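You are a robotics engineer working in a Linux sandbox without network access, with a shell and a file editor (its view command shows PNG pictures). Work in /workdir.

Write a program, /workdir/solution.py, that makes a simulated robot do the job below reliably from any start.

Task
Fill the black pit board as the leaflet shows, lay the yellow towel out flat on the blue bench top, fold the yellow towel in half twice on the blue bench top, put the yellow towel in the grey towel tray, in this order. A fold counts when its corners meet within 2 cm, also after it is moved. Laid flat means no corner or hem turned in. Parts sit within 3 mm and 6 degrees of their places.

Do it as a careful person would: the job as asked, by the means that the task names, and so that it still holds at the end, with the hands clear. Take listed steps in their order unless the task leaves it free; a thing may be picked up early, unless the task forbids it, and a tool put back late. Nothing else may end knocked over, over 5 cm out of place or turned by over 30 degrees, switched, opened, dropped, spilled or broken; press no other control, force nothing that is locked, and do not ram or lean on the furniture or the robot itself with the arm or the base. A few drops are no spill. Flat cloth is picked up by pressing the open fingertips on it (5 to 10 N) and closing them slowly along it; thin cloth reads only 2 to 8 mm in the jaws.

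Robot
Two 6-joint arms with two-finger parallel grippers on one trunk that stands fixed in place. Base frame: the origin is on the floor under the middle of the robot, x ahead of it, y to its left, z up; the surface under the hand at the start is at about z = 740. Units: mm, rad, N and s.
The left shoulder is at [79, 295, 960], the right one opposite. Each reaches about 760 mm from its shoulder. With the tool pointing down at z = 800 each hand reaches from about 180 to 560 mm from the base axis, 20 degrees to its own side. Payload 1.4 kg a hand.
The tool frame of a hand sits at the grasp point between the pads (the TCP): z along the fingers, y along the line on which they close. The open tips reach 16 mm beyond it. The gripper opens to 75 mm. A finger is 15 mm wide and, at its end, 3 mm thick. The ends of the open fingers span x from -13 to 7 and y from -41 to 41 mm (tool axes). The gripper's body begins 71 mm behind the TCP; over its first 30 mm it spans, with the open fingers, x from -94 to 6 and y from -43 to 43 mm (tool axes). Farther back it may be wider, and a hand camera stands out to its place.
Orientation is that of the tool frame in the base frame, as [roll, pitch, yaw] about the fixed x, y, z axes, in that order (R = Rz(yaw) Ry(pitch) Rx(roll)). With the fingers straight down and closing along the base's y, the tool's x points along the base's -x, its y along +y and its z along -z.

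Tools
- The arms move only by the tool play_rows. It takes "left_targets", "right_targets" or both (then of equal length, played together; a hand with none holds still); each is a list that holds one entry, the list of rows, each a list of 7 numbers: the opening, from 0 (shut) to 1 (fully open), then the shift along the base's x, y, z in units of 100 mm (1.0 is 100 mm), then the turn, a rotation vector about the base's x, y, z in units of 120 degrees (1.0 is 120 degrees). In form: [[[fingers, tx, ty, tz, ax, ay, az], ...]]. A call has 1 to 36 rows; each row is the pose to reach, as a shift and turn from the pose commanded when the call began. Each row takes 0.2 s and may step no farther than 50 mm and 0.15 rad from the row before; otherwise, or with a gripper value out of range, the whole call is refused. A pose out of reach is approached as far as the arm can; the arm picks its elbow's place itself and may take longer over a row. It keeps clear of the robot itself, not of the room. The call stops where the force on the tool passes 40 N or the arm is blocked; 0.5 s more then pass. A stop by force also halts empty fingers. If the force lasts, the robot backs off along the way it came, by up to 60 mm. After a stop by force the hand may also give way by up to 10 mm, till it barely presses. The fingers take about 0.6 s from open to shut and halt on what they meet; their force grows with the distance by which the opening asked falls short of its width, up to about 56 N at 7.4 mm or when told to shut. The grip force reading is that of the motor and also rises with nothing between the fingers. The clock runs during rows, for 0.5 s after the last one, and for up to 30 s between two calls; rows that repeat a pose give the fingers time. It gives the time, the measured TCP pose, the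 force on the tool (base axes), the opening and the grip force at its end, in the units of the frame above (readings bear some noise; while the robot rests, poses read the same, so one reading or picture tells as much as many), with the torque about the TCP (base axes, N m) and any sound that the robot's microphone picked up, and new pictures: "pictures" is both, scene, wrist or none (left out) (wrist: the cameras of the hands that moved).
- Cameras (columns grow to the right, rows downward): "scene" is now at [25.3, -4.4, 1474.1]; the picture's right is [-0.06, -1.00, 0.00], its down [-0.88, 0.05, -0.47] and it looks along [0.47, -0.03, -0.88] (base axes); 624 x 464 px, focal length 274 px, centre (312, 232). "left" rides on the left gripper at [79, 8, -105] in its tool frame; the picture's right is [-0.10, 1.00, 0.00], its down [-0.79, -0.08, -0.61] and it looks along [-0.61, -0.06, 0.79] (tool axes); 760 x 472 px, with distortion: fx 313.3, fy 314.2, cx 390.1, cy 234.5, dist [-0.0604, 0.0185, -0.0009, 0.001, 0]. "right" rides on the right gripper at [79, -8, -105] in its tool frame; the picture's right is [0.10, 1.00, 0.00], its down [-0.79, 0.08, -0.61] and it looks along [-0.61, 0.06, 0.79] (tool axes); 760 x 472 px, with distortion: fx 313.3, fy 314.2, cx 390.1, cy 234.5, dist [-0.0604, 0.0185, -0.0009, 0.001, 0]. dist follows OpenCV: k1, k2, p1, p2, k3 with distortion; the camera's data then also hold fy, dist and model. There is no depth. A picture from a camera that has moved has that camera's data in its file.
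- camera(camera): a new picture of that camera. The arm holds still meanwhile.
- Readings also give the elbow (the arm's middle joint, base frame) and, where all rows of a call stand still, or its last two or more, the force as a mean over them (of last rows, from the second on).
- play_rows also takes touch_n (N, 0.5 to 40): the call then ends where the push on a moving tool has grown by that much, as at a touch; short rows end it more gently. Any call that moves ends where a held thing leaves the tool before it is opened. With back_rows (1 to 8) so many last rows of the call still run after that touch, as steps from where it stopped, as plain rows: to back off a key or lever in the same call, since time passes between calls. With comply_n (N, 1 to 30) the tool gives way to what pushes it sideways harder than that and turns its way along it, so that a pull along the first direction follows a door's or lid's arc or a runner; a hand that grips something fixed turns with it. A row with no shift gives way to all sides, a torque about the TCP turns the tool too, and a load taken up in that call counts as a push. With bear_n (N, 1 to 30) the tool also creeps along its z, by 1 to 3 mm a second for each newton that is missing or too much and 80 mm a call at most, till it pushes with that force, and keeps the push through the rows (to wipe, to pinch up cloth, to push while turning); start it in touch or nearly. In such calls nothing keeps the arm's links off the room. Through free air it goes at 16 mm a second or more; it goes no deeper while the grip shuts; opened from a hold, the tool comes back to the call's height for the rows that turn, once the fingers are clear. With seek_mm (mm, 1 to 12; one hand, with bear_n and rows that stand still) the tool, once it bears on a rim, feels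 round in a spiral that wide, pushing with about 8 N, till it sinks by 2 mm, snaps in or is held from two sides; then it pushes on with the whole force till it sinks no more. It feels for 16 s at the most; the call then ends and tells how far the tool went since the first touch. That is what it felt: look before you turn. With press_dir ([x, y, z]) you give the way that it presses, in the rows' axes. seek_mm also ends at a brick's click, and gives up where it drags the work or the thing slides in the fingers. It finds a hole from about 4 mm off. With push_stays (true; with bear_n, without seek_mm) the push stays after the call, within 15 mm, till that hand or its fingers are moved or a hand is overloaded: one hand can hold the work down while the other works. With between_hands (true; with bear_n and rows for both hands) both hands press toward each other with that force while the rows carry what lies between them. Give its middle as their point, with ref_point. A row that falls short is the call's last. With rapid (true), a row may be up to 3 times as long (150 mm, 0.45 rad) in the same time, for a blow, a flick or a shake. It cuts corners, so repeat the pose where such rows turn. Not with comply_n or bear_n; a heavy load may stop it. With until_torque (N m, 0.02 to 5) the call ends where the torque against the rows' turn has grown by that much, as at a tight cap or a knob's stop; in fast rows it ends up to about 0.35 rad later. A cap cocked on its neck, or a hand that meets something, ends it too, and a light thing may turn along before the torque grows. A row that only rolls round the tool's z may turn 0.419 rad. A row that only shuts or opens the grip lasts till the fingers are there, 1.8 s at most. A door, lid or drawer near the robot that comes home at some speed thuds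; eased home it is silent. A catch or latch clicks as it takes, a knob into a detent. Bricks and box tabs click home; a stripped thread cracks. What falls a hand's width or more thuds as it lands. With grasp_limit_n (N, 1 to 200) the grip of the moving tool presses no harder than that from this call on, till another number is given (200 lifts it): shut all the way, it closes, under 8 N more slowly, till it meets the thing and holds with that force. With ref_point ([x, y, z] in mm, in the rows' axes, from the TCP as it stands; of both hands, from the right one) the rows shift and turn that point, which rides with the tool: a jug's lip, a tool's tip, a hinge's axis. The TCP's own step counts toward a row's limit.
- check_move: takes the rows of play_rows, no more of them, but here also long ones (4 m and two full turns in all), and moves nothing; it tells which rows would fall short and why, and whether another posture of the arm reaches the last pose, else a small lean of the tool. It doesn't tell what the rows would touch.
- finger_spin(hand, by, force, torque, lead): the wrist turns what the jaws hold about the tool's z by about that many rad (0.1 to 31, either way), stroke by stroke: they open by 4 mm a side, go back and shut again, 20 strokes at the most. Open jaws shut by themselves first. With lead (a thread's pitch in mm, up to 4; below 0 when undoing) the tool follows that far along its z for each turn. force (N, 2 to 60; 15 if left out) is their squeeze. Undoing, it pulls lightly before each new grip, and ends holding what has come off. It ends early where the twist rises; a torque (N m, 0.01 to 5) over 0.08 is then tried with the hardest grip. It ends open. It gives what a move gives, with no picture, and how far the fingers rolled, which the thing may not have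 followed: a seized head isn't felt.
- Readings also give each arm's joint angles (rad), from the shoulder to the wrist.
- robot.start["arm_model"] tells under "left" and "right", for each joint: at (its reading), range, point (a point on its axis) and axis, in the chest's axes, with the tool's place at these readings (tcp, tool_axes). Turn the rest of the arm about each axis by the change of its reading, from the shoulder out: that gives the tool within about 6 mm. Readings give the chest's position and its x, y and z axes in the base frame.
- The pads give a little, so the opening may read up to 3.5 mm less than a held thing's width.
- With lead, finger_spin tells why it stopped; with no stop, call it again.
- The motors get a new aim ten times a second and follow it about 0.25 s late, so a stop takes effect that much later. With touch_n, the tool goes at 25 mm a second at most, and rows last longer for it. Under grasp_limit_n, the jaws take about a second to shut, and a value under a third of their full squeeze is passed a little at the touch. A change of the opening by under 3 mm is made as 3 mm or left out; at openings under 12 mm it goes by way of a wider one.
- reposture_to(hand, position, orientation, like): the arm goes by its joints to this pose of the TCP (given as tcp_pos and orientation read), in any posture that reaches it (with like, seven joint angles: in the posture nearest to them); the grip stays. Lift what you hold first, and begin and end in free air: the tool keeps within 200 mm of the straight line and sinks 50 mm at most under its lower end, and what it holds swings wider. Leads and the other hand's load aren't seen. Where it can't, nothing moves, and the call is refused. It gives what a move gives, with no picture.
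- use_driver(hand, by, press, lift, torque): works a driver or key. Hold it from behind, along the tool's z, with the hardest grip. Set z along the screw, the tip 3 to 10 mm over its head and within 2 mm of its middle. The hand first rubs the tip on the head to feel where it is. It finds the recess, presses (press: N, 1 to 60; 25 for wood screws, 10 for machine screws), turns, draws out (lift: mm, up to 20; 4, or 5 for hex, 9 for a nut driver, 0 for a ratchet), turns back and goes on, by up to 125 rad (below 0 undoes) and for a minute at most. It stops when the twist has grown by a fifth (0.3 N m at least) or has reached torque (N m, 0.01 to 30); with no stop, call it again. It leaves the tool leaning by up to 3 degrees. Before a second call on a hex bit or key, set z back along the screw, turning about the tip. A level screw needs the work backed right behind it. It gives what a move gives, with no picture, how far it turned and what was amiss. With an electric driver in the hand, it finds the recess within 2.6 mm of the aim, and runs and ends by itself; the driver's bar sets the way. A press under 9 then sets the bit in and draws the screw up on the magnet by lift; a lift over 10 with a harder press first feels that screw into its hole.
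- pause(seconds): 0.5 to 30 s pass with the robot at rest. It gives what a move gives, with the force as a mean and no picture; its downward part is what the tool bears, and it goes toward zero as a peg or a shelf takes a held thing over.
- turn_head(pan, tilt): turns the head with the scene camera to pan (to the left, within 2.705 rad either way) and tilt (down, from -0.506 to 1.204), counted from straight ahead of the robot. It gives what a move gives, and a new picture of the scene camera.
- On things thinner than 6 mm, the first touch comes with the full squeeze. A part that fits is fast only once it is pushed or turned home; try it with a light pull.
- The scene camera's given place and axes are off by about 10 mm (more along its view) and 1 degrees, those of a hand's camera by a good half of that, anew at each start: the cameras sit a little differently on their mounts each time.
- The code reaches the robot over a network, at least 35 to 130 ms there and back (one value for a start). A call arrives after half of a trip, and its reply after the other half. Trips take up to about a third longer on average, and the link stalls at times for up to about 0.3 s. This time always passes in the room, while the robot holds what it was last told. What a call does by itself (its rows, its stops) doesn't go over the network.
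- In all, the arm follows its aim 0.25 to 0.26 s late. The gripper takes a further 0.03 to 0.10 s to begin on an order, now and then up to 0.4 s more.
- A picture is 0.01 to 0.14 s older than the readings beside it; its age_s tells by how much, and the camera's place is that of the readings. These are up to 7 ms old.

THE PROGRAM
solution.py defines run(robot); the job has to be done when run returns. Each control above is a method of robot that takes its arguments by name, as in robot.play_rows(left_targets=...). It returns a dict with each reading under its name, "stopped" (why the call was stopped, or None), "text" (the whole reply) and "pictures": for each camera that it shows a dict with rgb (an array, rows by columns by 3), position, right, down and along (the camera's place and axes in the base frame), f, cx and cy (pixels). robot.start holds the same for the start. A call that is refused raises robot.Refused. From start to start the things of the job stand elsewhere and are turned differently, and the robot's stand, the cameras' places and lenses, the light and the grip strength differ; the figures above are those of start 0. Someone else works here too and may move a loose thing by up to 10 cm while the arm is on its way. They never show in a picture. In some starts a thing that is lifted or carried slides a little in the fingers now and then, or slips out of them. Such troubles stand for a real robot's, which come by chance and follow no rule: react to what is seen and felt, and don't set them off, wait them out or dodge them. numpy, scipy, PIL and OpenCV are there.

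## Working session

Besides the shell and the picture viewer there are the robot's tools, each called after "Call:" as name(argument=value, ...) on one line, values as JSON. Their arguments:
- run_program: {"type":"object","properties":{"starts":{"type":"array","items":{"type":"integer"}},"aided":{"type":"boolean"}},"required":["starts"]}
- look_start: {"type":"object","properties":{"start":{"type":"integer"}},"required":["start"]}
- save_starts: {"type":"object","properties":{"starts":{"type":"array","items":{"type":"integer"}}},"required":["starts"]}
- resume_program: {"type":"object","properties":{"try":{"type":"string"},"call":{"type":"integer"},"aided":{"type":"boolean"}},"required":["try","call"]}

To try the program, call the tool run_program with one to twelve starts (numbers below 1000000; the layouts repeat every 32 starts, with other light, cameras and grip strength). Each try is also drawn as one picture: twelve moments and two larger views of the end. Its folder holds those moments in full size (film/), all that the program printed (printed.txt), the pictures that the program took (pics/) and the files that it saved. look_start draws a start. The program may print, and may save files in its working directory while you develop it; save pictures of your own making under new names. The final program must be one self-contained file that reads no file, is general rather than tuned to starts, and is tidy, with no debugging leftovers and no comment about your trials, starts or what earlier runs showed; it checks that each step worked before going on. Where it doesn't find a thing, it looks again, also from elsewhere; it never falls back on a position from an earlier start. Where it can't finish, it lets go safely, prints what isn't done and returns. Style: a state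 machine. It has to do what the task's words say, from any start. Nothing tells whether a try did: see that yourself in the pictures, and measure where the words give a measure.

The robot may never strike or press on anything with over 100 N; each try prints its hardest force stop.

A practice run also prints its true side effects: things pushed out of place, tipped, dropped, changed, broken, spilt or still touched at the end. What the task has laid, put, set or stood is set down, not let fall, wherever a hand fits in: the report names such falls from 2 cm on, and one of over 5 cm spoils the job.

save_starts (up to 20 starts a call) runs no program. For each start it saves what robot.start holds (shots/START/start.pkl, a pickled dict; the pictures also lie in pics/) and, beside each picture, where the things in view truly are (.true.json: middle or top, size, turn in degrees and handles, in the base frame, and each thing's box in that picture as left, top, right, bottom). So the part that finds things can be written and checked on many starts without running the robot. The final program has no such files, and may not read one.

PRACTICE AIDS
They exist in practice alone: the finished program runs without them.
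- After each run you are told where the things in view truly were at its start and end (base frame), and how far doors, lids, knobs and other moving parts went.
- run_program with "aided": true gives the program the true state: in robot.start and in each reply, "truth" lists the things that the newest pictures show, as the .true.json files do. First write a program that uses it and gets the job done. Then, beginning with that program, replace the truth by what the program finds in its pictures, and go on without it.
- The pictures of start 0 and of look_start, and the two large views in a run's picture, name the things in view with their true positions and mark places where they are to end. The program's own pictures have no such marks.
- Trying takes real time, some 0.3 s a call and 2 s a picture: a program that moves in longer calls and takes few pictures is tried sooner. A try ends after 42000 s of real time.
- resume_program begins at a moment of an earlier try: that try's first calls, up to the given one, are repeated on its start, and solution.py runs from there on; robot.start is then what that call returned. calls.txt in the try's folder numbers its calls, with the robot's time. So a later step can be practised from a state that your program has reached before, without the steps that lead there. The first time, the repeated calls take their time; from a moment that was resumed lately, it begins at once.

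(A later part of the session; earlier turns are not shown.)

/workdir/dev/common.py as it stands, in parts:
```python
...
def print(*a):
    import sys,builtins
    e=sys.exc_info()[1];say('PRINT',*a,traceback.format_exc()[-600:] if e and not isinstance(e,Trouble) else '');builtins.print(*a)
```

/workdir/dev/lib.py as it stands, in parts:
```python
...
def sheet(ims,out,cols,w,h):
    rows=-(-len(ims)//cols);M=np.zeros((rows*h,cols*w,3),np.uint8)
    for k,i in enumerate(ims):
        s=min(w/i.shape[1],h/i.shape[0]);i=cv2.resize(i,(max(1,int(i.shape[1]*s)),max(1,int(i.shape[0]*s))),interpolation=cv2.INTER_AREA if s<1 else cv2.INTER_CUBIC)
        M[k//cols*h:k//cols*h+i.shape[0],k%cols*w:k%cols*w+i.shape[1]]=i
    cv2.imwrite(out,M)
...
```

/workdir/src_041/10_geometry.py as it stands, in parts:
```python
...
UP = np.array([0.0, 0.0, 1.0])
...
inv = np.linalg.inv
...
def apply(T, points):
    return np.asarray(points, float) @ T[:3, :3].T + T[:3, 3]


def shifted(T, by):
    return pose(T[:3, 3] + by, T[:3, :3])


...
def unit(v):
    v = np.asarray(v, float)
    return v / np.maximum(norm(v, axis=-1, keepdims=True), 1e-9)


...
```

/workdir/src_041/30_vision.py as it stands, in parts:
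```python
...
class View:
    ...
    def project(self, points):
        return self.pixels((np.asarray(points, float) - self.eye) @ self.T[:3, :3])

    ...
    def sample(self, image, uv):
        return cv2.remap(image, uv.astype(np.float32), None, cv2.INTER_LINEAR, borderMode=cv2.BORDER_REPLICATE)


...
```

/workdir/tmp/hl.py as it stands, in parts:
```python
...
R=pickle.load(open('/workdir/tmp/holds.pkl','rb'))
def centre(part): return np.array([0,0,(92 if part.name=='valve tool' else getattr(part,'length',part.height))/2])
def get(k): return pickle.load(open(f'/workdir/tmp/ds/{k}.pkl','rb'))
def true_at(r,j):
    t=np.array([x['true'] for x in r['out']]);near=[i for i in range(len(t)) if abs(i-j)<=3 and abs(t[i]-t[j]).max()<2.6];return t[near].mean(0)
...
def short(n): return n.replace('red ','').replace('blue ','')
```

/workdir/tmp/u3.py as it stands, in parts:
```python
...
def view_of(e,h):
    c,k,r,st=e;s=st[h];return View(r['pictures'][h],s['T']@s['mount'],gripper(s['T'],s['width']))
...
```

```bash
cd /workdir; cat src/90_job.py; cat tmp/hl.py; cat tmp/u8.py
```

```text
# ---------------------------------------------------------------- the job as a state machine

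SETBACKS_ALLOWED = 16
STROKES_ALLOWED = 30
UNCOVERINGS_ALLOWED = 5
MISHAPS = (Trouble, ArithmeticError, LookupError, ValueError, cv2.error)


class Job:
    """Each state does one step and gives the state that follows; the next one begins by checking that step."""

    def __init__(self, robot):
        self.rig, self.scene = Rig(robot), Scene()
        self.mover = Mover(self.rig, self.scene)
        self.handler, self.stroker = Handler(self.mover), Stroker(self.mover)
        self.folder = Folder(self.stroker)
        self.spreader = Spreader(self.folder)
        self.arms = self.rig.arms
        self.stage = self.get_ready
        self.setbacks = self.uncoverings = self.strokes = self.drawings = self.folds = 0
        self.part = self.place = None
        self.stowed = False

    def run(self):
        state = self.stage
        while state:
            try:
                state = state()
            except MISHAPS as mishap:
                print(f"Setback: {mishap}.")
                self.setbacks += 1
                self.mover.misses += 1
                state = self.recover if self.setbacks <= SETBACKS_ALLOWED else self.give_up

    def must_find(self, view, thing):
        fit = self.scene.find(view, thing, least=0.5)
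        if not fit:
            raise Trouble(f"the {thing.name} is not to be seen")
        return fit.T

    def survey(self):
        """Look at all things from the head."""
        self.mover.park()
        scene, view = self.scene, self.rig.head_view()
        if scene.board.T is None:
            scene.board.T = self.must_find(view, scene.board)
        else:
            seen = scene.find(view, scene.board, scene.board.spot()[0], least=0.5)
            if seen and norm(seen.T[:2, 3] - scene.board.T[:2, 3]) > 10:
                scene.board.T = seen.T
        scene.find_leaflet(view)
        scene.find_towel(view)
        scene.note_tray(self.must_find(view, scene.tray))
        loose = [part for part in scene.parts if part.seat is None]
        scene.glimpse(view, [part for part in loose if part.T is None or not part.is_on_plate()])

    def align_head(self):
        """Correct the head camera's pose by the bench top and the robot's deck."""
        self.rig.head_error = np.eye(4)
        view = self.rig.head_view()
        self.rig.head_error = inv(view.T) @ self.scene.find_bench(view)

    def get_ready(self):
        self.mover.park()
        self.rig.call("turn_head", pan=0.06 * math.sin(-2 * self.setbacks), tilt=1.05 - 0.02 * (self.setbacks % 3))
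        for arm in self.arms.values():
            find_mount(self.rig, arm)
        self.scene.board.T = None
        self.align_head()
        self.survey()
        return self.calibrate_arms

    def calibrate_arms(self):
        board, tray = self.scene.board, self.scene.tray
        for hand, views in (("right", ((tray, 4), (board, 4))), ("left", ((board, 6),))):
            arm = self.arms[hand]
            calibrate(arm, [seen for thing, count in views for seen in sightings(self.mover, arm, thing, count)])
            self.mover.travel(arm, parked(hand), rest=0)
        self.stage = self.find_part
        return self.stage

    def find_part(self):
        self.part = next((part for part in self.scene.parts if part.seat is None), None)
        if not self.part:
            return self.check_board
        found = self.handler.locate(self.part, self.handler.picker(self.part))
        if (not found or self.handler.is_covered(self.part)) and self.uncoverings < UNCOVERINGS_ALLOWED:
            return self.uncover_part
        if not found:
            return self.give_up
        return self.right_part if self.part.has_fallen() else self.seat_part

    def right_part(self):
        self.handler.set_upright(self.part)
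        return self.find_part

    def uncover_part(self):
        self.uncoverings += 1
        self.spreader.uncover(self.part, self.uncoverings)
        self.survey()
        return self.find_part

    def seat_part(self):
        self.handler.seat(self.handler.fetch(self.part))
        self.mover.misses = 0
        return self.find_part

    def check_board(self):
        for part in self.handler.astray(self.scene.seated()):
            part.seat = None
            self.handler.search_board(part)
        if len(self.scene.seated()) < len(self.scene.parts):
            self.stage = self.find_part
            raise Trouble("a part is not in its place")
        self.stage = self.finish if self.stowed else self.see_towel
        return self.stage

    def see_towel(self):
        """Check the last step by the towel's shape, and choose the next."""
        self.survey()
        towel = self.scene.towel
        if not towel:
            raise Trouble("the towel is not to be seen")
        self.strokes += 1
        if self.strokes > STROKES_ALLOWED:
            return self.give_up
        if self.folds == 2 and lies_in(self.scene.tray, towel) and is_stack(towel, slack=12):
            return self.put_tray_back
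        if self.folds == 2 and is_stack(towel):
            return self.stow
        if self.folds == 1 and is_strip(towel):
            return self.fold_again
        if self.folds or self.strokes % 6 == 0 and towel.area < 0.62 * SHEET**2:
            return self.shake_out
        flat = is_flat(towel, slack=7 * (self.drawings > 1))
        return self.fold if flat and self.folder.scheme(towel.quad()) else self.lay_out

    def has_room(self):
        """Tells whether a place is free for spreading the towel; if not, the tray is pushed out of the way."""
        if self.place and self.spreader.is_free(self.place):
            return True
        self.place, shift = self.spreader.make_room()
        if shift.any():
            self.spreader.slide_tray(shift)
        return not shift.any()

    def shake_out(self):
        """Begin afresh with a towel that lies in layers."""
        if self.has_room():
            self.folds = self.drawings = 0
            self.spreader.shake_out(self.place)
        return self.see_towel

    def lay_out(self):
        """Draw the towel out towards the robot. Where that leaves the held hem tucked in, change ends first."""
        if self.has_room():
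            tucked = self.drawings > (self.scene.towel.area > 0.955 * SHEET**2)
            if self.spreader.spread(REVERSING if tucked else DRAWING_OUT, self.place):
                self.drawings = 0 if tucked else self.drawings + 1
            else:
                self.spreader.draw_near(self.place)
                self.drawings = 0
        return self.see_towel

    def fold(self):
        self.folder.fold(self.folder.scheme(self.scene.towel.quad())[1])
        self.folds, self.drawings = 1, 0
        return self.see_towel

    def fold_again(self):
        route = self.folder.second_fold(self.scene.towel.quad())
        if not route:
            return self.shake_out
        self.stroker.lay(self.stroker.pinch(route, END), END)
        self.folds = 2
        return self.see_towel

    def stow(self):
        stack = self.scene.towel.quad()
        shift = self.spreader.make_way(stack)
        if shift is None:
            return self.shake_out
        if shift.any():
            self.spreader.slide_tray(shift)
        else:
            paths = self.stroker.pinch(self.folder.stowing(stack), STACK)
            self.scene.tray_touched = True
            self.stroker.lay(paths, STACK)
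        return self.see_towel

    def put_tray_back(self):
        if norm(self.scene.way_home()) > 20:
            self.spreader.slide_tray(self.scene.way_home())
            return self.see_towel
        self.stowed = True
        return self.check_board

    def finish(self):
        self.mover.park()
        print("The board is filled, and the folded towel lies in the tray.")

    def recover(self):
        """Put down what the hands hold, look at everything anew and take up the stage again."""
        self.free_hands()
        if self.stage == self.find_part and self.part and self.part.seat is None:
            self.handler.search_board(self.part)
        if self.stage not in (self.get_ready, self.see_towel):
            self.survey()
        return self.stage

    def free_hands(self):
        self.stroker.set_down()
        for arm in self.arms.values():
            if arm.held and arm.width < arm.held.width - 5:
                arm.held.T, arm.held = arm.T @ arm.hold, None
        holding = [arm for arm in self.arms.values() if arm.held]
        if len(holding) == 2:
            self.rig.grip({holding[0]: holding[0].width + 2 * PLAY}, grasp_limit_n=200)
            holding.pop(0).held = None
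        for arm in holding:
            self.handler.put_aside(arm)
        self.rig.grip({arm: 50 for arm in self.arms.values()}, grasp_limit_n=200)

    def give_up(self):
        """Let go safely and tell what is left."""
        for step in (self.free_hands, self.mover.park):
            try:
                step()
            except MISHAPS as mishap:
                print(f"Could not get clear: {mishap}.")
        undone = [f"the {part.name} is not on the board" for part in self.scene.parts if part.seat is None]
        undone += ["the towel is not folded twice"] * (self.folds < 2)
        undone += ["the towel is not in the tray, or the tray is not back in its place"] * (not self.stowed)
        print(f"Not done: {'; '.join(undone or ['the last check'])}.")


def run(robot):
    Job(robot).run()
exec(open('/workdir/tmp/u3.py').read().split('def one')[0])
import collections
R=pickle.load(open('/workdir/tmp/holds.pkl','rb'))
def centre(part): return np.array([0,0,(92 if part.name=='valve tool' else getattr(part,'length',part.height))/2])
def get(k): return pickle.load(open(f'/workdir/tmp/ds/{k}.pkl','rb'))
def true_at(r,j):
    t=np.array([x['true'] for x in r['out']]);near=[i for i in range(len(t)) if abs(i-j)<=3 and abs(t[i]-t[j]).max()<2.6];return t[near].mean(0)
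def stats(a):
    a=np.array(a);return 'n%d med %s mad %s p90 %s max %s'%(len(a),np.median(a,0).round(1),(1.5*np.median(abs(a-np.median(a,0)),0)).round(1),np.percentile(abs(a),90,0).round(1),abs(a).max(0).round(1))
def short(n): return n.replace('red ','').replace('blue ','')
exec(open('/workdir/tmp/hl.py').read())
def chain(part,views,P0,giver):
    T=P0
    for v in views:
        g=slide(v,part.solids,[T],30,BENCH_BLUE)[:1] or [(0,T)]
        f=Fit([v],part.solids,g[0][1],[4,4,4,1.5,1.5,1.5],T,behind=BENCH_BLUE);T=f.T if f.share>.5 and f.count>25 else T
    return T
def single(spread,joint,fingers=False):
    def est(part,views,P0,giver):
        T=P0;solids=part.solids
        if fingers:
            G,w=giver;solids=solids+[moved(s,inv(P0)@G@pose([0,side*w/2,0])) for side in(1,-1) for s in FINGERS[side]]
            views=[copy.copy(v) for v in views]
            for v in views: v.things=v.things[:-2]
        for k,v in enumerate(views):
            g=slide(v,solids,[T],30 if k==0 else 14,BENCH_BLUE)[:1] or [(0,T)]
            f=Fit(views[:k+1] if joint else [v],solids,g[0][1],spread,P0,behind=BENCH_BLUE);T=f.T if f.share>.45 and f.count>25 else T
        return T
    return est
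V={'prior':lambda p,v,P,g:P,'chain':chain,'anch':single([6,6,6,1,1,1],0),'joint':single([6,6,6,1,1,1],1),'joint.5':single([6,6,6,.5,.5,.5],1),'anchF':single([6,6,6,1,1,1],0,1),'jointF':single([6,6,6,1,1,1],1,1)}
def one(k):
    r=R[k];D=get(k);h=r['hand'];g=OTHER[h];part=KIT[D['name']];L=D['L']
    cams=[n for n in range(D['pick'],D['over']) if h in L[n][2].get('pictures',{})];s=L[cams[0]][3][g];P0=s['T']@s['hold']
    grip=[n for n in range(cams[-1],D['over']) if L[n][1].get('grasp_limit_n')==SQUEEZE][0];Tg=L[grip][3][h]['T']
    views=[view_of(L[n],h).among(gripper(s['T'],s['width'])) for n in cams];true=true_at(r,0);up=r['out'][0]['up'];side=np.cross([0,1,0],up);out={}
    for name,f in V.items():
        H=inv(Tg)@f(part,views,P0,(s['T'],s['width']));e=apply(H,centre(part))-true;H0=L[r['out'][0]['n']][3][h]['hold']
        out[name]=(e@side,e@up,np.degrees(H[:3,2]@np.cross([0,1,0],H0[:3,2])),e[1])
    return k,out
if __name__=='__main__':
    ks=[k for k,r in R.items() if r['over'] and r['out'] and isinstance(KIT[r['name']],Pen)]
    with Pool(2) as p: O=dict(p.map(one,ks))
    pickle.dump(O,open('/workdir/tmp/u8.pkl','wb'))
    for name in('valve tool','paint marker','pressure tester'):
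        for v in V: print(name[:5],v.ljust(8),stats([o[v] for k,o in O.items() if R[k]['name']==name]))
```

```bash
cd /workdir; cat tmp/u3.py; echo ------; cat tmp/u2.py; echo -----; cat tmp/u9.py; echo -----; cat dev/hook.py dev/common.py dev/towel_log.py dev/short.py; ls tmp/ds | wc -l
```

```text
# true holds from board fits + truth
exec(open('/workdir/dev/lib.py').read())
from multiprocessing import Pool
BOARD=board_solids();KIT={p.name:p for p in kit()}
def view_of(e,h):
    c,k,r,st=e;s=st[h];return View(r['pictures'][h],s['T']@s['mount'],gripper(s['T'],s['width']))
def one(f):
    D=pickle.load(open(f,'rb'));h=D.get('taker',D['hand']);h={'l':'left','r':'right'}[h];part=KIT[D['name']];out=[]
    for n in D['sights']:
        e=D['L'][n];c,k,r,st=e
        if c!='camera': continue
        tr=[t for t in r.get('truth',[]) if t['name'].endswith(D['name'])];bd=[t for t in r.get('truth',[]) if t['name']=='black pit board']
        if not tr or not bd: continue
        B=pose(at_height(bd[0]['centre'],BENCH),rz(rad(bd[0]['yaw'])));s=st[h];P=s['T']@s['hold']
        t=min(tr,key=lambda t:norm(np.array(t['centre'])-P[:3,3]))
        v=view_of(e,h).among([(part.solids,P)])
        g=slide(v,BOARD,[B@pose([0,0,z]) for z in (0,12,-12)],50,BENCH_BLUE)
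        if not g: continue
        fit=Fit([v],BOARD,g[0][1],[15,15,10,2,2,2],B,(10,6,4,3,2),BENCH_BLUE)
        if fit.share<0.5: continue
        off={'pressure tester':3.2,'paint marker':1.1}.get(D['name'],0)*level(rad(t['yaw']+90));c_tool=apply(inv(s['T'])@fit.T@inv(B),t['centre']+off);L=getattr(part,'length',part.height)
        out.append(dict(n=n,true=c_tool,est=apply(s['hold'],[0,0,L/2]),tilt=t['tilt'],board=fit.T,share=fit.share,up=(inv(s['T'])@fit.T)[:3,2],roll=np.degrees(wrap(rad(t['yaw']-bd[0]['yaw'])-bearing((inv(fit.T)@P)[:3,0])))))
    return os.path.basename(f)[:-4],dict(name=D['name'],hand=h,out=out,lowers=D['lowers'],end=D['end'],over=D['over'])
if __name__=='__main__':
    with Pool(2) as p: R=dict(p.map(one,sorted(glob.glob('/workdir/tmp/ds/*.pkl'))))
    pickle.dump(R,open('/workdir/tmp/holds.pkl','wb'))
------
# dataset: one file for each carry of a part (pick .. seat)
exec(open('/workdir/dev/lib.py').read())
import re
from multiprocessing import Pool
def one(d):
    run=os.path.basename(d);L=load(run);lines=[l.split(None,3) for l in open(d+'/log.txt') if re.match(r' *\d+ +[\d.]+ #',l)];cur=None;name=None;out=0
    for _,_,n,txt in [l for l in lines if len(l)==4]:
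        n=int(n[1:])
        if txt.startswith('locate ('): name=txt.split("'")[1]
        if txt.startswith('pick ') and 'TROUBLE' not in txt: cur=dict(run=run,name=name,pick=n,sights=[],lowers=[],over=None,hand=txt[5])
        elif cur is None: continue
        elif txt.startswith('hand_over ') and 'TROUBLE' not in txt: cur['over']=n;cur['taker']=txt[10]
        elif txt.startswith('sight_seat ('): cur['sights'].append(n)
        elif txt.startswith('lower ('): cur['lowers'].append((n,float(re.findall(r'-?\d+\.\d+',txt.replace('float64',''))[0])))
        elif txt.startswith('seat ') or 'TROUBLE' in txt:
            cur['end']=(n,txt.strip()[:60] if 'TROUBLE' in txt else 'ok')
            cur['L']={k:L[k-1] for k in range(cur['pick']-1,n+1)}
            pickle.dump(cur,open(f"/workdir/tmp/ds/{run}_{cur['pick']}.pkl",'wb'));cur=None;out+=1
    return out
ds=[d for r in sys.argv[1:] for d in sorted(glob.glob(f'/workdir/runs/{r}_start*'))]
with Pool(2) as p: print(p.map(one,ds))
-----
exec(open('/workdir/tmp/hl.py').read())
ims=[];name=sys.argv[1];ks=[k for k,r in R.items() if r['name']==name and r['out'] and r['over']][int(sys.argv[2])::int(sys.argv[3])][:8]
def dr(v,part,P):
    o=Outline(v,part.solids,P,behind=BENCH_BLUE);a=v.project(apply(P,np.vstack([s.points for s in part.solids])));c=(a.min(0)+a.max(0))/2;sc=3
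    im=cv2.resize(v.rgb[...,::-1].astype(np.uint8),None,fx=sc,fy=sc,interpolation=cv2.INTER_CUBIC)
    for p in o.uv: cv2.circle(im,tuple(np.round(((p+.5)*sc-.5)*4).astype(int).tolist()),4,(0,255,0),-1,cv2.LINE_AA,2)
    return cv2.getRectSubPix(im,(300,810),tuple(c*sc))[::-1,::-1]
for row in(0,1):
  for k in ks:
    r=R[k];D=get(k);h=r['hand'];part=KIT[name];L=D['L'];o=r['out'][0];H=L[o['n']][3][h]['hold'];H=shifted(H,true_at(r,0)-apply(H,centre(part)))@pose(R=rz(rad(o['roll'])))
    if row: e=L[o['n']];ims.append(dr(view_of(e,h),part,e[3][h]['T']@H))
    else:
        cams=[n for n in range(D['pick'],D['over']) if h in L[n][2].get('pictures',{})];s=L[cams[0]][3][OTHER[h]];grip=[n for n in range(cams[-1],D['over']) if L[n][1].get('grasp_limit_n')==SQUEEZE][0]
        ims.append(dr(view_of(L[cams[-1]],h).among(gripper(s['T'],s['width'])),part,L[grip][3][h]['T']@H))
sheet(ims,'/workdir/tmp/a.png',8,200,540)
-----
import pickle, time, traceback, os
np.set_printoptions(precision=1, suppress=True, linewidth=200)
_t0=time.time();_LOG=[];_NOW=[0.0];_TRUTH={};_LAST=[None]
def say(*a):
    with open('log.txt','a') as f: f.write(' '.join(map(str,('%4.0f %5.1f #%d'%(time.time()-_t0,_NOW[0],len(_LOG)),*a)))+'\n')
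_call=Rig.call
def _logged(self,control,**k):
    r=_call(self,control,**k);_NOW[0]=r.get('time',_NOW[0])
    for t in r.get('truth',[]): _TRUTH.setdefault(t['name'],[]).append(t)
    _LOG.append(1);_LAST[0]=r
    with open('log.pkl','ab') as f: pickle.dump((control,k,r,{h:dict(T=a.T,aim=a.aim,mount=a.mount,width=a.width,hold=a.hold) for h,a in self.arms.items()}),f)
    if r.get('stopped'): say('  stop:',r['stopped'])
    if 'leant' in r.get('text',''): say('  LEANT:',[l for l in r['text'].split('\n') if 'leant' in l])
    return r
Rig.call=_logged
START=int(os.getcwd().split('start')[-1].split('_')[0])
NAMES={'socket':'wheel nut socket'}
def truth_of(name,near):
    c=[t for k,v in _TRUTH.items() if k.endswith(name) for t in v[-6:] if 'centre' in t][::-1]
    return min(c,key=lambda t:round(norm(np.array(t['centre'][:2])-near[:2])/20),default=None)
def traced(cls,name,after=None):
    f=getattr(cls,name)
    def g(self,*a,**k):
        t=time.process_time()
        try: r=f(self,*a,**k)
        except Trouble as e: say(name,'TROUBLE',e);raise
        m=after(self,r,*a,**k) if after else ''
        if m is not None: say(name,m)
        return r
    g.__name__=name;setattr(cls,name,g)
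def hold_text(arm):
    if arm.held is None: return 'empty'
    return '%s w%.1f hold %s tilt %.1f'%(arm.hand[0],arm.width,arm.hold[:3,3].round(1),np.degrees(np.arctan2(arm.hold[0,2],-arm.hold[2,2])))
def on_board(part):
    b=_TRUTH['black pit board'][-1];B=pose(at_height(b['centre'],BENCH),rz(rad(b['yaw'])));t=truth_of(part.name,apply(B,part.seat[:3,3]))
    return (apply(inv(B),t['centre'])-part.seat[:3,3]).round(1),t['tilt'],b['centre'],b['yaw']
def seat_note(H,r,arm):
    p=H.scene.seated()[-1];v=H.rig.hand_view(arm);f=H.mover.refit(v,H.scene.board,reach=0)
    if f: H.scene.board.T=f.T
    H.scene.things()
    return p.name,on_board(p) if _TRUTH else '',f and round(f.share,2),[(q.name[:3],None if s is None else round(s,2)) for q in H.scene.seated() for s in [H.at_home(v,q)]]
traced(Handler,'locate',lambda H,r,p,a:(p.name,r and (p.middle().round(),round(p.T[2,2],1)),r and _TRUTH and (truth_of(p.name,p.middle()) or {}).get('centre')))
traced(Handler,'confirm',lambda H,r,p,a:None if r else 'FAILED')
traced(Handler,'bring_nearer');traced(Handler,'set_upright');traced(Handler,'put_aside')
traced(Handler,'pick',lambda H,r,a,p,s:hold_text(a))
traced(Handler,'hand_over',lambda H,r,g,t,l:hold_text(t))
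traced(Handler,'sight_seat',lambda H,r,a:(r,hold_text(a),apply(inv(H.scene.board.T),a.held.T[:3,3]).round(1)))
traced(Handler,'lower',lambda H,r,a,g:(round(r,1),a.force))
traced(Handler,'seat',seat_note);traced(Mover,'find_board',lambda M,r,a:M.scene.board.spot())
_cal=calibrate
def calibrate(a,s):
    _cal(a,s);S=_J[0].scene
    say('calib',a.hand,[round(float(norm(offset(a.true(r)@rel,T)[:3])),1) for r,rel,T,w in s],a.shift,S.board.spot()[0],[p.name for p in S.parts if p.T is None])
_J=[];_ji=Job.__init__
def _init(s,r): _ji(s,r);_J.append(s)
Job.__init__=_init
traced(Handler,'astray',lambda H,r,p:[q.name for q in r]);traced(Handler,'at_home',lambda H,r,v,p:None if r is None or r>.6 else (p.name,round(r,2)));traced(Job,'recover');traced(Job,'get_ready');traced(Job,'seat_part',lambda J,r:None);traced(Job,'uncover_part')
def print(*a):
    import sys,builtins
    e=sys.exc_info()[1];say('PRINT',*a,traceback.format_exc()[-600:] if e and not isinstance(e,Trouble) else '');builtins.print(*a)
def corners_now():
    t=_TRUTH['yellow towel'][-1];return np.array(t['own_corners'])+getattr(_J[0],'frame',0),t
def cs():
    if not _TRUTH: return ''
    J=_J[0];c=corners_now()[0];d=cdist(c,c)
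    if d.max()<90:
        c=c[np.argsort(c[:,2])];return 'at %s rel %s GAP %.0f flat %.0f'%((c[0]-[0,0,740]).round().astype(int).tolist(),(c[1:]-c[0]).round().astype(int).tolist(),d.max(),cdist(c[:,:2],c[:,:2]).max())
    if np.sort(d,1)[:,1].max()<60:
        P=sorted({tuple(sorted((i,np.argsort(d[i])[1]),key=lambda k:c[k,2])) for i in range(4)},key=lambda p:-c[p[0],1])
        return 'pairs '+' '.join('%s+%s'%((c[a]-[0,0,740]).round().astype(int).tolist(),(c[b]-c[a]).round().astype(int).tolist()) for a,b in P)
    return str((c-[0,0,740]).round().astype(int).tolist())
def towel_note(label):
    J=_J[0];P=J.scene.towel
    if not P: return say(label,'no towel')
    q=P.quad();m='%s area %.3f sides %s flaw %.0f q01 %s'%(label,P.area/SHEET**2,norm(sides_of(q),axis=1).round().astype(int),P.flaw(),q[:2,:2].round().astype(int).tolist())
    if _TRUTH: m+=' | open %.2f %s'%(corners_now()[1]['lies_open'],cs())
    say(m.replace(', ',','))
def sty(T):
    h=bearing(np.cross(T[:3,1],UP));return '%d/%d/%d'%(round(math.degrees(h)),round(math.degrees(math.asin(T[:3,2]@level(h)))),round(math.degrees(math.asin(T[2,1]))))
def _ends(P): return (apply(P[-1],[0,0,16.2])-[0,0,740]).round().astype(int)
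traced(Stroker,'displacement',lambda S,r,a,p:(a.hand[0],r[0][:2],round(float(r[1]),2)))
def tips_of(a): return apply(a.T,FINGERTIPS)
def _mname(m): return [k for k in ('CORNER','TIP','HEM','END','STACK','WALL') if globals()[k] is m][0]
_sw=Stroker.sweep_shut
def _sweep(S,paths,m):
    b=[(tips_of(a)-apply(P[0],[0,0,16.2])).round().astype(int).tolist() for a,P in paths.items()];c=cs();_sw(S,paths,m)
    say('shut',_mname(m),[(a.hand[0],_ends(P[1:2])[:2].tolist(),sty(P[0]),sty(P[-1]),'miss',e,(tips_of(a)-apply(P[1],[0,0,16.2])).round().astype(int).tolist(),a.width) for (a,P),e in zip(paths.items(),b)],'was',c)
Stroker.sweep_shut=_sweep
_lift=Rig.lift
def _lift2(R,arms):
    r=_lift(R,arms)
    if _J[0].stroker.pinching: say('lifted',[(a.width,_ends([a.T]).tolist()) for a in arms],cs());[R.hand_view(a) for a in arms]
    return r
Rig.lift=_lift2
traced(Stroker,'pinch',lambda *a:None)
traced(Stroker,'carry',lambda S,r,paths,*a,**k:(S.rig.head_view() and [(a.hand[0],_ends(P).tolist(),(a.T[:3,3]-P[-1][:3,3]).round(),a.width) for a,P in paths.items()],cs()))
traced(Folder,'see_corners',lambda F,r,t,g:(None if r is None else r[:,:2].round().tolist(),'guess',g[:,:2].round().tolist()))
_rel=Stroker.release
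def _release(S,o): say('letgo',[(a.hand[0],_ends([a.T]).tolist(),a.width) for a in S.pinching],cs());_rel(S,o)
Stroker.release=_release
traced(Spreader,'slide_tray',lambda F,r,s:s);traced(Spreader,'draw_near');traced(Spreader,'make_room',lambda F,r:(r[0].middle[:2],round(r[0].turn,1),r[1][:2]))
traced(Job,'see_towel',lambda J,r:towel_note('>'+r.__name__))
DROP={460:(0,(-45,-2,35)),463:(2,None),466:(4,(45,0,30)),469:(6,None),471:(3,(7,-5,38)),472:(5,(12,-20,55))}
SPOIL={476:1,479:1,453:1,463:2}
STROKES_ALLOWED,SETBACKS_ALLOWED=(17 if START in SPOIL else 12),10
if START in DROP: UNCOVERINGS_ALLOWED=1
_lower=Handler.lower
def _drop(H,arm,goal):
    k,where=DROP.get(START,(None,None));p=arm.held
    if k is not None and p is H.scene.parts[k]:
        del DROP[START]
        if where:
            base=apply(inv(H.scene.board.T),(goal@arm.hold)[:3,3]);to=np.array(where,float)+[0,0,PLATE]
            if k in(3,5): to[:2]+=base[:2]
            H.rig.settle({arm:shifted(goal,UP*45)},tries=1);H.rig.settle({arm:shifted(goal,H.scene.board.T[:3,:3]@(to-base))},tries=1)
        H.rig.grip({arm:p.width+12},grasp_limit_n=200);H.rig.lift({arm:UP*(p.clear if isinstance(p,Pen) else 30)});H.rig.grip({arm:0});H.rig.hand_view(arm)
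        raise Trouble('DROPPED')
    return _lower(H,arm,goal)
Handler.lower=_drop
def _where(H,r,p):
    B=H.scene.board.T
    return p.name,'seat' if p.seat is not None else None if p.T is None else (p.floor,apply(inv(B),p.middle()).round(),round(p.T[2,2],1)),[(apply(inv(B),t['centre']).round(),t['tilt']) for t in _LAST[0].get('truth',[]) if t['name'].endswith(p.name)]
traced(Handler,'search_board',_where);traced(Spreader,'shake_out')
_give=Job.give_up
def _skip(J):
    if J.stage==J.find_part and J.part:
        say('SKIPPED',J.part.name);J.free_hands();J.scene.parts.remove(J.part);J.setbacks=J.mover.misses=0;return J.find_part
    return _give(J)
_skip.__name__='give_up';Job.give_up=_skip
_see=Job.see_towel
def _spoil(J):
    r=_see(J)
    if SPOIL.get(START)==J.folds: del SPOIL[START];say('SPOIL');return J.shake_out
    return r
_spoil.__name__='see_towel';Job.see_towel=_spoil
395
```

```bash
cd /workdir; cat dev/lib.py; cat > tmp/v1.py <<'E'
exec(open('/workdir/tmp/hl.py').read())
name=sys.argv[1];ks=[k for k,r in R.items() if r['name']==name and r['out'] and r['over']][int(sys.argv[2])::int(sys.argv[3])][:4]
ims=[]
for k in ks:
    r=R[k];D=get(k);h=r['hand'];L=D['L'];o=r['out'][min(2,len(r['out'])-1)]
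    ims.append(L[o['n']][2]['pictures'][h]['rgb'][:,230:560,::-1])
sheet(ims,'/workdir/tmp/a.png',4,495,708)
E
python tmp/v1.py "pressure tester" 0 11
```

```text
import glob, pickle, json, time, os, sys
for _f in sorted(glob.glob('/workdir/src/[0-9]*.py')):
    exec(compile(open(_f).read(), _f, 'exec'))
np.set_printoptions(precision=2, suppress=True, linewidth=170)
def given(pic): return pose(pic['position'], Rotation.from_matrix(np.array([pic['right'],pic['down'],pic['along']]).T).as_matrix())
def read_pose(d,h): return pose(d[h+'_tcp_pos'],Rotation.from_euler('xyz',d[h+'_orientation']).as_matrix())
def draw(view, fits, scale=2, crop=True):
    im=cv2.resize(view.rgb[...,::-1].astype(np.uint8),None,fx=scale,fy=scale,interpolation=cv2.INTER_CUBIC); allp=[]
    for f in fits:
        for v,o,uv,cl in f.edges:
            if v is not view: continue
            pr=v.project(apply(f.T,o.points)); ok=(abs(((pr-uv)*o.normal).sum(1))<1.2)&(cl>0); allp.append(pr)
            for p,k in zip(pr,ok): cv2.circle(im,tuple(np.round(((p+.5)*scale-.5)*4).astype(int).tolist()),4,(0,255,0) if k else (255,0,255),-1,cv2.LINE_AA,2)
    if crop and allp and len(np.vstack(allp)):
        a=np.vstack(allp);lo=np.maximum((a.min(0)-15)*scale,0).astype(int);hi=((a.max(0)+15)*scale).astype(int);im=im[lo[1]:hi[1],lo[0]:hi[0]]
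    return im[::-1,::-1].copy() if view.size[0]==760 else im
def sheet(ims,out,cols,w,h):
    rows=-(-len(ims)//cols);M=np.zeros((rows*h,cols*w,3),np.uint8)
    for k,i in enumerate(ims):
        s=min(w/i.shape[1],h/i.shape[0]);i=cv2.resize(i,(max(1,int(i.shape[1]*s)),max(1,int(i.shape[0]*s))),interpolation=cv2.INTER_AREA if s<1 else cv2.INTER_CUBIC)
        M[k//cols*h:k//cols*h+i.shape[0],k%cols*w:k%cols*w+i.shape[1]]=i
    cv2.imwrite(out,M)
def hull_dist(view,solid_pts,T,uv_flat):
    l=apply(inv(view.T)@T,solid_pts);f=l[:,:2]/l[:,2:]*view.focal[0]
    r=cv2.convexHull(f.astype(np.float32),returnPoints=False).ravel();a=f[r];n=unit(np.roll(a,-1,0)-a)[:,::-1]*[1,-1]
    return (uv_flat@n.T-(a*n).sum(1)).max(1)
def flat_of(view,uv):
    l=view.rays(uv)@view.T[:3,:3];return l[:,:2]/l[:,2:]*view.focal[0]
def finger_solids(w): return [Solid(p.points+[0,s*w/2,0],BLACK) for s in (1,-1) for p in FINGERS[s]]+PALM
def mount_of(h,pics):
    """camera pose in the tool frame from pictures of equal opening"""
    V=[View(p,CAMERA_MOUNT[h]) for p,w in pics];S=finger_solids(pics[0][1])
    G=[pose(-CAMERA_MOUNT[h][:3,2]*d) for d in range(-30,36,5)]
    T0=max((slide(v,S,G,50,behind=ANY_BACKDROP)[0] for v in V[:3]),key=lambda a:a[0])[1]
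    f=Fit(V,S,pose(T0[:3,3]),[8,8,10,.3,.3,.3],prior=np.eye(4),reaches=(12,8,5,3,2),behind=ANY_BACKDROP)
    return inv(f.T)@CAMERA_MOUNT[h],f
def load(run):
    L=[]
    with open(glob.glob(f'/workdir/runs/{run}')[0]+'/log.pkl','rb') as f:
        while True:
            try: L.append(pickle.load(f))
            except EOFError: return L
def track(run,h,lo,hi):
    """integrated command vs reading"""
    L=load(run);s=int(run.split('start')[1])%32;C=None
    for n,(c,k,r,st) in enumerate(L,1):
        if h+'_tcp_pos' not in r: continue
        rd=read_pose(r,h)
        if C is None: C=read_pose(pickle.load(open(f'/workdir/shots/{s}/start.pkl','rb')),h)
        rows=k.get(h+'_targets',[[]])[0];step=np.zeros(3)
        if rows: w=np.array(rows[-1]);step=w[1:4]*100;C=pose(C[:3,3]+step,rotm(w[4:]*rad(120))@C[:3,:3])
        if r.get('stopped'): C=rd
        if lo<=n<=hi: print(n,c[:4],len(rows),'t%.1f'%r['time'],'step',step.round(1),'read',rd[:3,3].round(1),'lag',(rd[:3,3]-C[:3,3]).round(1),'F',r[h+'_ft_force'],'w',r[h+'_gripper_width'],'STOP' if r.get('stopped') else '')
```

View /workdir/tmp/a.png

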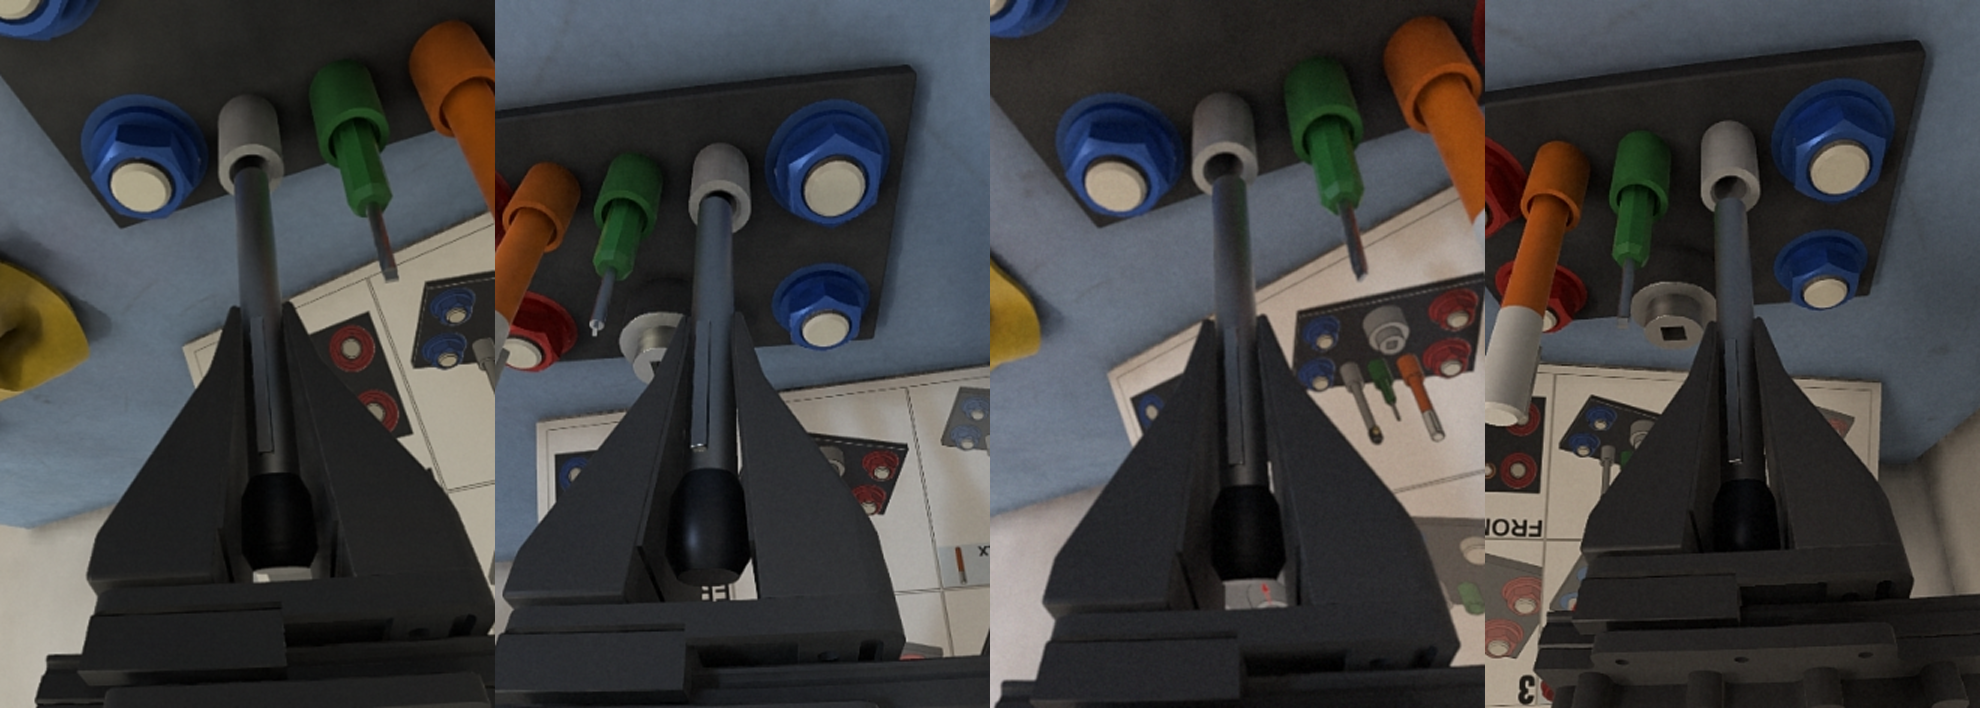

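```bash
cd /workdir; cat > tmp/v2.py <<'E'
exec(open('/workdir/tmp/hl.py').read())
C=collections.defaultdict(list)
for k,r in R.items():
    if r['lowers']:
        part=KIT[r['name']];n=0;last=-9
        for m,hh in r['lowers']:
            if not(isinstance(part,Ring) and n>0 and any(m-6<=m2<m for m2,_ in r['lowers'])): n+=1
        C[short(r['name'])].append((n,r['end'][1]=='ok',k))
for nm,v in C.items():
    print(nm,len(v),sorted(collections.Counter((n,ok) for n,ok,k in v).items()),[k for n,ok,k in v if not ok])
print(collections.Counter((short(r['name']),r['end'][1][:50]) for r in R.values() if r['end'][1]!='ok'))
# lateral error at first attempt against success
for name in('valve tool','paint marker','pressure tester'):
    part=KIT[name];out=[]
    for k,r in R.items():
        if r['name']!=name or not r['out'] or not r['lowers']: continue
        o=r['out'][0];e=o['est']-true_at(r,0);side=np.cross([0,1,0],o['up']);out.append((round(float(e@side),1),round(float(e@o['up'])),round(float(o['tilt'])),len(r['lowers'])))
    print(name,sorted(out))
E
python tmp/v2.py | sed 's/, /,/g'
```

```text
wheel nut 186 [((1,True),168),((2,True),17),((3,True),1)] []
socket 48 [((1,True),28),((2,True),11),((3,False),1),((3,True),4),((5,True),1),((8,False),1),((9,False),2)] ['040_start442_162','041_start460_182','041_start460_298','041_start466_195']
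valve tool 43 [((1,True),33),((2,True),4),((3,True),5),((4,True),1)] []
paint marker 43 [((1,True),41),((2,True),1),((5,False),1)] ['041_start472_272']
pressure tester 45 [((1,True),29),((2,True),7),((3,True),3),((4,True),1),((5,False),3),((5,True),2)] ['039_start397_303','039_start397_395','041_start460_510']
Counter({('valve tool','seat TROUBLE the board does not keep still'): 7,('wheel nut','seat TROUBLE the arm was stopped on its way'): 7,('pressure tester','seat TROUBLE the pressure tester did not go home'): 3,('socket','seat TROUBLE the socket did not go home'): 3,('socket','seat TROUBLE the arm was stopped on its way'): 2,('pressure tester','hand_over TROUBLE the arm was stopped on its way'): 2,('wheel nut','seat TROUBLE DROPPED'): 2,('valve tool','hand_over TROUBLE the arm was stopped on its way'): 1,('socket','hand_over TROUBLE the arm was stopped on its way'): 1,('socket','hand_over TROUBLE a pose is out of reach'): 1,('wheel nut','seat_part TROUBLE the blue wheel nut does not sit '): 1,('wheel nut','lower TROUBLE the arm met something'): 1,('pressure tester','hand_over TROUBLE the pressure tester is not in th'): 1,('wheel nut','put_aside TROUBLE DROPPED'): 1,('socket','seat TROUBLE DROPPED'): 1,('socket','lower TROUBLE the arm met something'): 1,('paint marker','seat TROUBLE DROPPED'): 1,('valve tool','hand_over TROUBLE the valve tool is not in the jaw'): 1,('paint marker','seat TROUBLE the paint marker did not go home'): 1})
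valve tool [(-4.5,2,1,2),(-4.3,3,0,2),(-3.8,2,0,2),(-3.6,2,1,4),(-2.8,4,1,2),(-2.0,4,1,1),(-1.5,-3,1,1),(-1.5,1,1,1),(-1.4,2,1,1),(-1.3,0,1,3),(-1.3,2,0,1),(-1.3,3,0,1),(-1.3,3,1,1),(-1.2,2,1,1),(-1.1,1,1,1),(-0.9,-1,1,1),(-0.9,3,2,1),(-0.5,7,1,1),(-0.2,3,0,1),(-0.0,3,0,1),(0.3,-1,1,1),(0.4,1,0,1),(0.4,3,1,1),(0.7,5,1,1),(0.8,1,0,1),(1.2,5,0,1),(1.3,-3,1,1),(1.6,5,0,3),(1.7,2,1,1),(1.8,1,1,1),(1.9,4,1,3),(2.1,3,1,1),(2.1,5,1,1),(2.6,1,0,1),(2.8,0,0,1),(2.8,4,0,1),(2.9,-2,1,1),(3.2,5,1,1),(3.3,1,1,1),(3.6,0,0,1),(3.8,2,1,1),(5.2,2,1,3),(6.0,3,1,3)]
paint marker [(-2.6,-4,1,1),(-1.9,1,1,1),(-1.5,0,1,1),(-1.3,1,1,1),(-0.9,0,1,1),(-0.9,4,1,1),(-0.7,4,1,1),(-0.6,-1,0,1),(-0.5,-1,1,1),(-0.2,-1,0,1),(-0.1,1,1,1),(0.0,-3,2,1),(0.2,-2,1,1),(0.3,0,1,1),(0.4,0,1,1),(0.4,0,1,1),(0.5,0,1,1),(0.5,0,1,1),(0.7,0,0,1),(0.8,0,0,1),(0.9,-1,1,1),(1.0,-2,1,1),(1.0,-1,0,1),(1.0,-1,1,1),(1.2,-2,1,1),(1.3,-2,1,1),(1.5,-3,0,1),(1.7,-1,2,1),(1.9,-2,0,1),(2.1,-2,0,1),(2.1,-2,1,1),(2.1,-1,0,1),(2.2,-1,1,1),(2.3,-1,1,1),(2.5,-4,1,1),(2.5,-3,1,1),(2.6,-2,0,1),(2.9,-3,0,1),(3.3,1,3,1),(3.5,-1,1,1),(3.8,0,6,2),(4.3,15,2,1),(8.9,5,1,5)]
pressure tester [(-7.6,6,0,4),(-4.9,3,2,2),(-4.6,4,2,5),(-4.3,3,1,1),(-4.1,1,1,2),(-3.9,12,1,5),(-3.7,5,1,1),(-3.6,-1,1,2),(-2.9,4,1,1),(-2.4,3,1,1),(-2.3,4,3,1),(-2.2,2,1,1),(-2.1,0,2,1),(-2.0,1,1,1),(-1.9,1,2,2),(-1.6,1,1,1),(-1.5,0,0,1),(-1.5,0,1,1),(-1.3,3,1,2),(-0.8,1,1,1),(-0.6,3,0,1),(-0.4,0,0,1),(-0.4,1,2,1),(0.0,-1,2,1),(0.1,-1,0,2),(0.1,0,1,2),(0.1,1,0,1),(0.2,3,1,1),(0.3,1,1,1),(0.9,-3,1,1),(1.0,2,2,1),(1.0,10,1,1),(1.3,-2,1,1),(1.9,2,1,3),(2.2,0,2,1),(2.4,4,1,1),(2.6,0,1,1),(2.7,-1,0,1),(3.4,1,3,5),(4.3,-1,1,1),(4.7,-1,1,3),(4.8,1,1,3),(6.1,3,1,5),(6.2,1,2,1),(7.4,-2,2,5)]
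```

```bash
cd /workdir; cat > tmp/v3.py <<'E'
exec(open('/workdir/tmp/hl.py').read())
def strips(name):
    part=KIT[name];rows=[]
    for k,r in R.items():
        if r['name']!=name or not r['out']: continue
        D=get(k);h=r['hand']
        for j in sorted({0,min(2,len(r['out'])-1)}):
            o=r['out'][j];e=D['L'][o['n']];v=view_of(e,h);H=e[3][h]['hold'];H0=D['L'][r['out'][0]['n']][3][h]['hold']
            H=shifted(H0,true_at(r,j)-apply(H0,centre(part)));P=e[3][h]['T']@H
            eye=apply(inv(P),v.eye);f=unit(eye*[1,1,0]);s=np.cross(UP,f);rad_={'valve tool':6.5,'paint marker':7.4,'pressure tester':5}[name]
            z=np.arange(-15,145,.25);pts=z[:,None,None]*UP+f*rad_+np.linspace(-1.5,1.5,5)[None,:,None]*s
            rows.append(v.sample(v.rgb,v.project(apply(P,pts))).mean(1))
    a=np.array(rows);a=np.clip((a/255)**.6*300,0,255)[...,::-1].astype(np.uint8);a=np.repeat(a,8,0)
    for z in range(0,140,10): a[:12,(z+15)*4]=(0,255,255) if z%50 else (0,0,255)
    return a
sheet([strips(n) for n in('valve tool','paint marker','pressure tester')],'/workdir/tmp/a.png',3,640,730)
E
python tmp/v3.py
```

```text
(no output)
```

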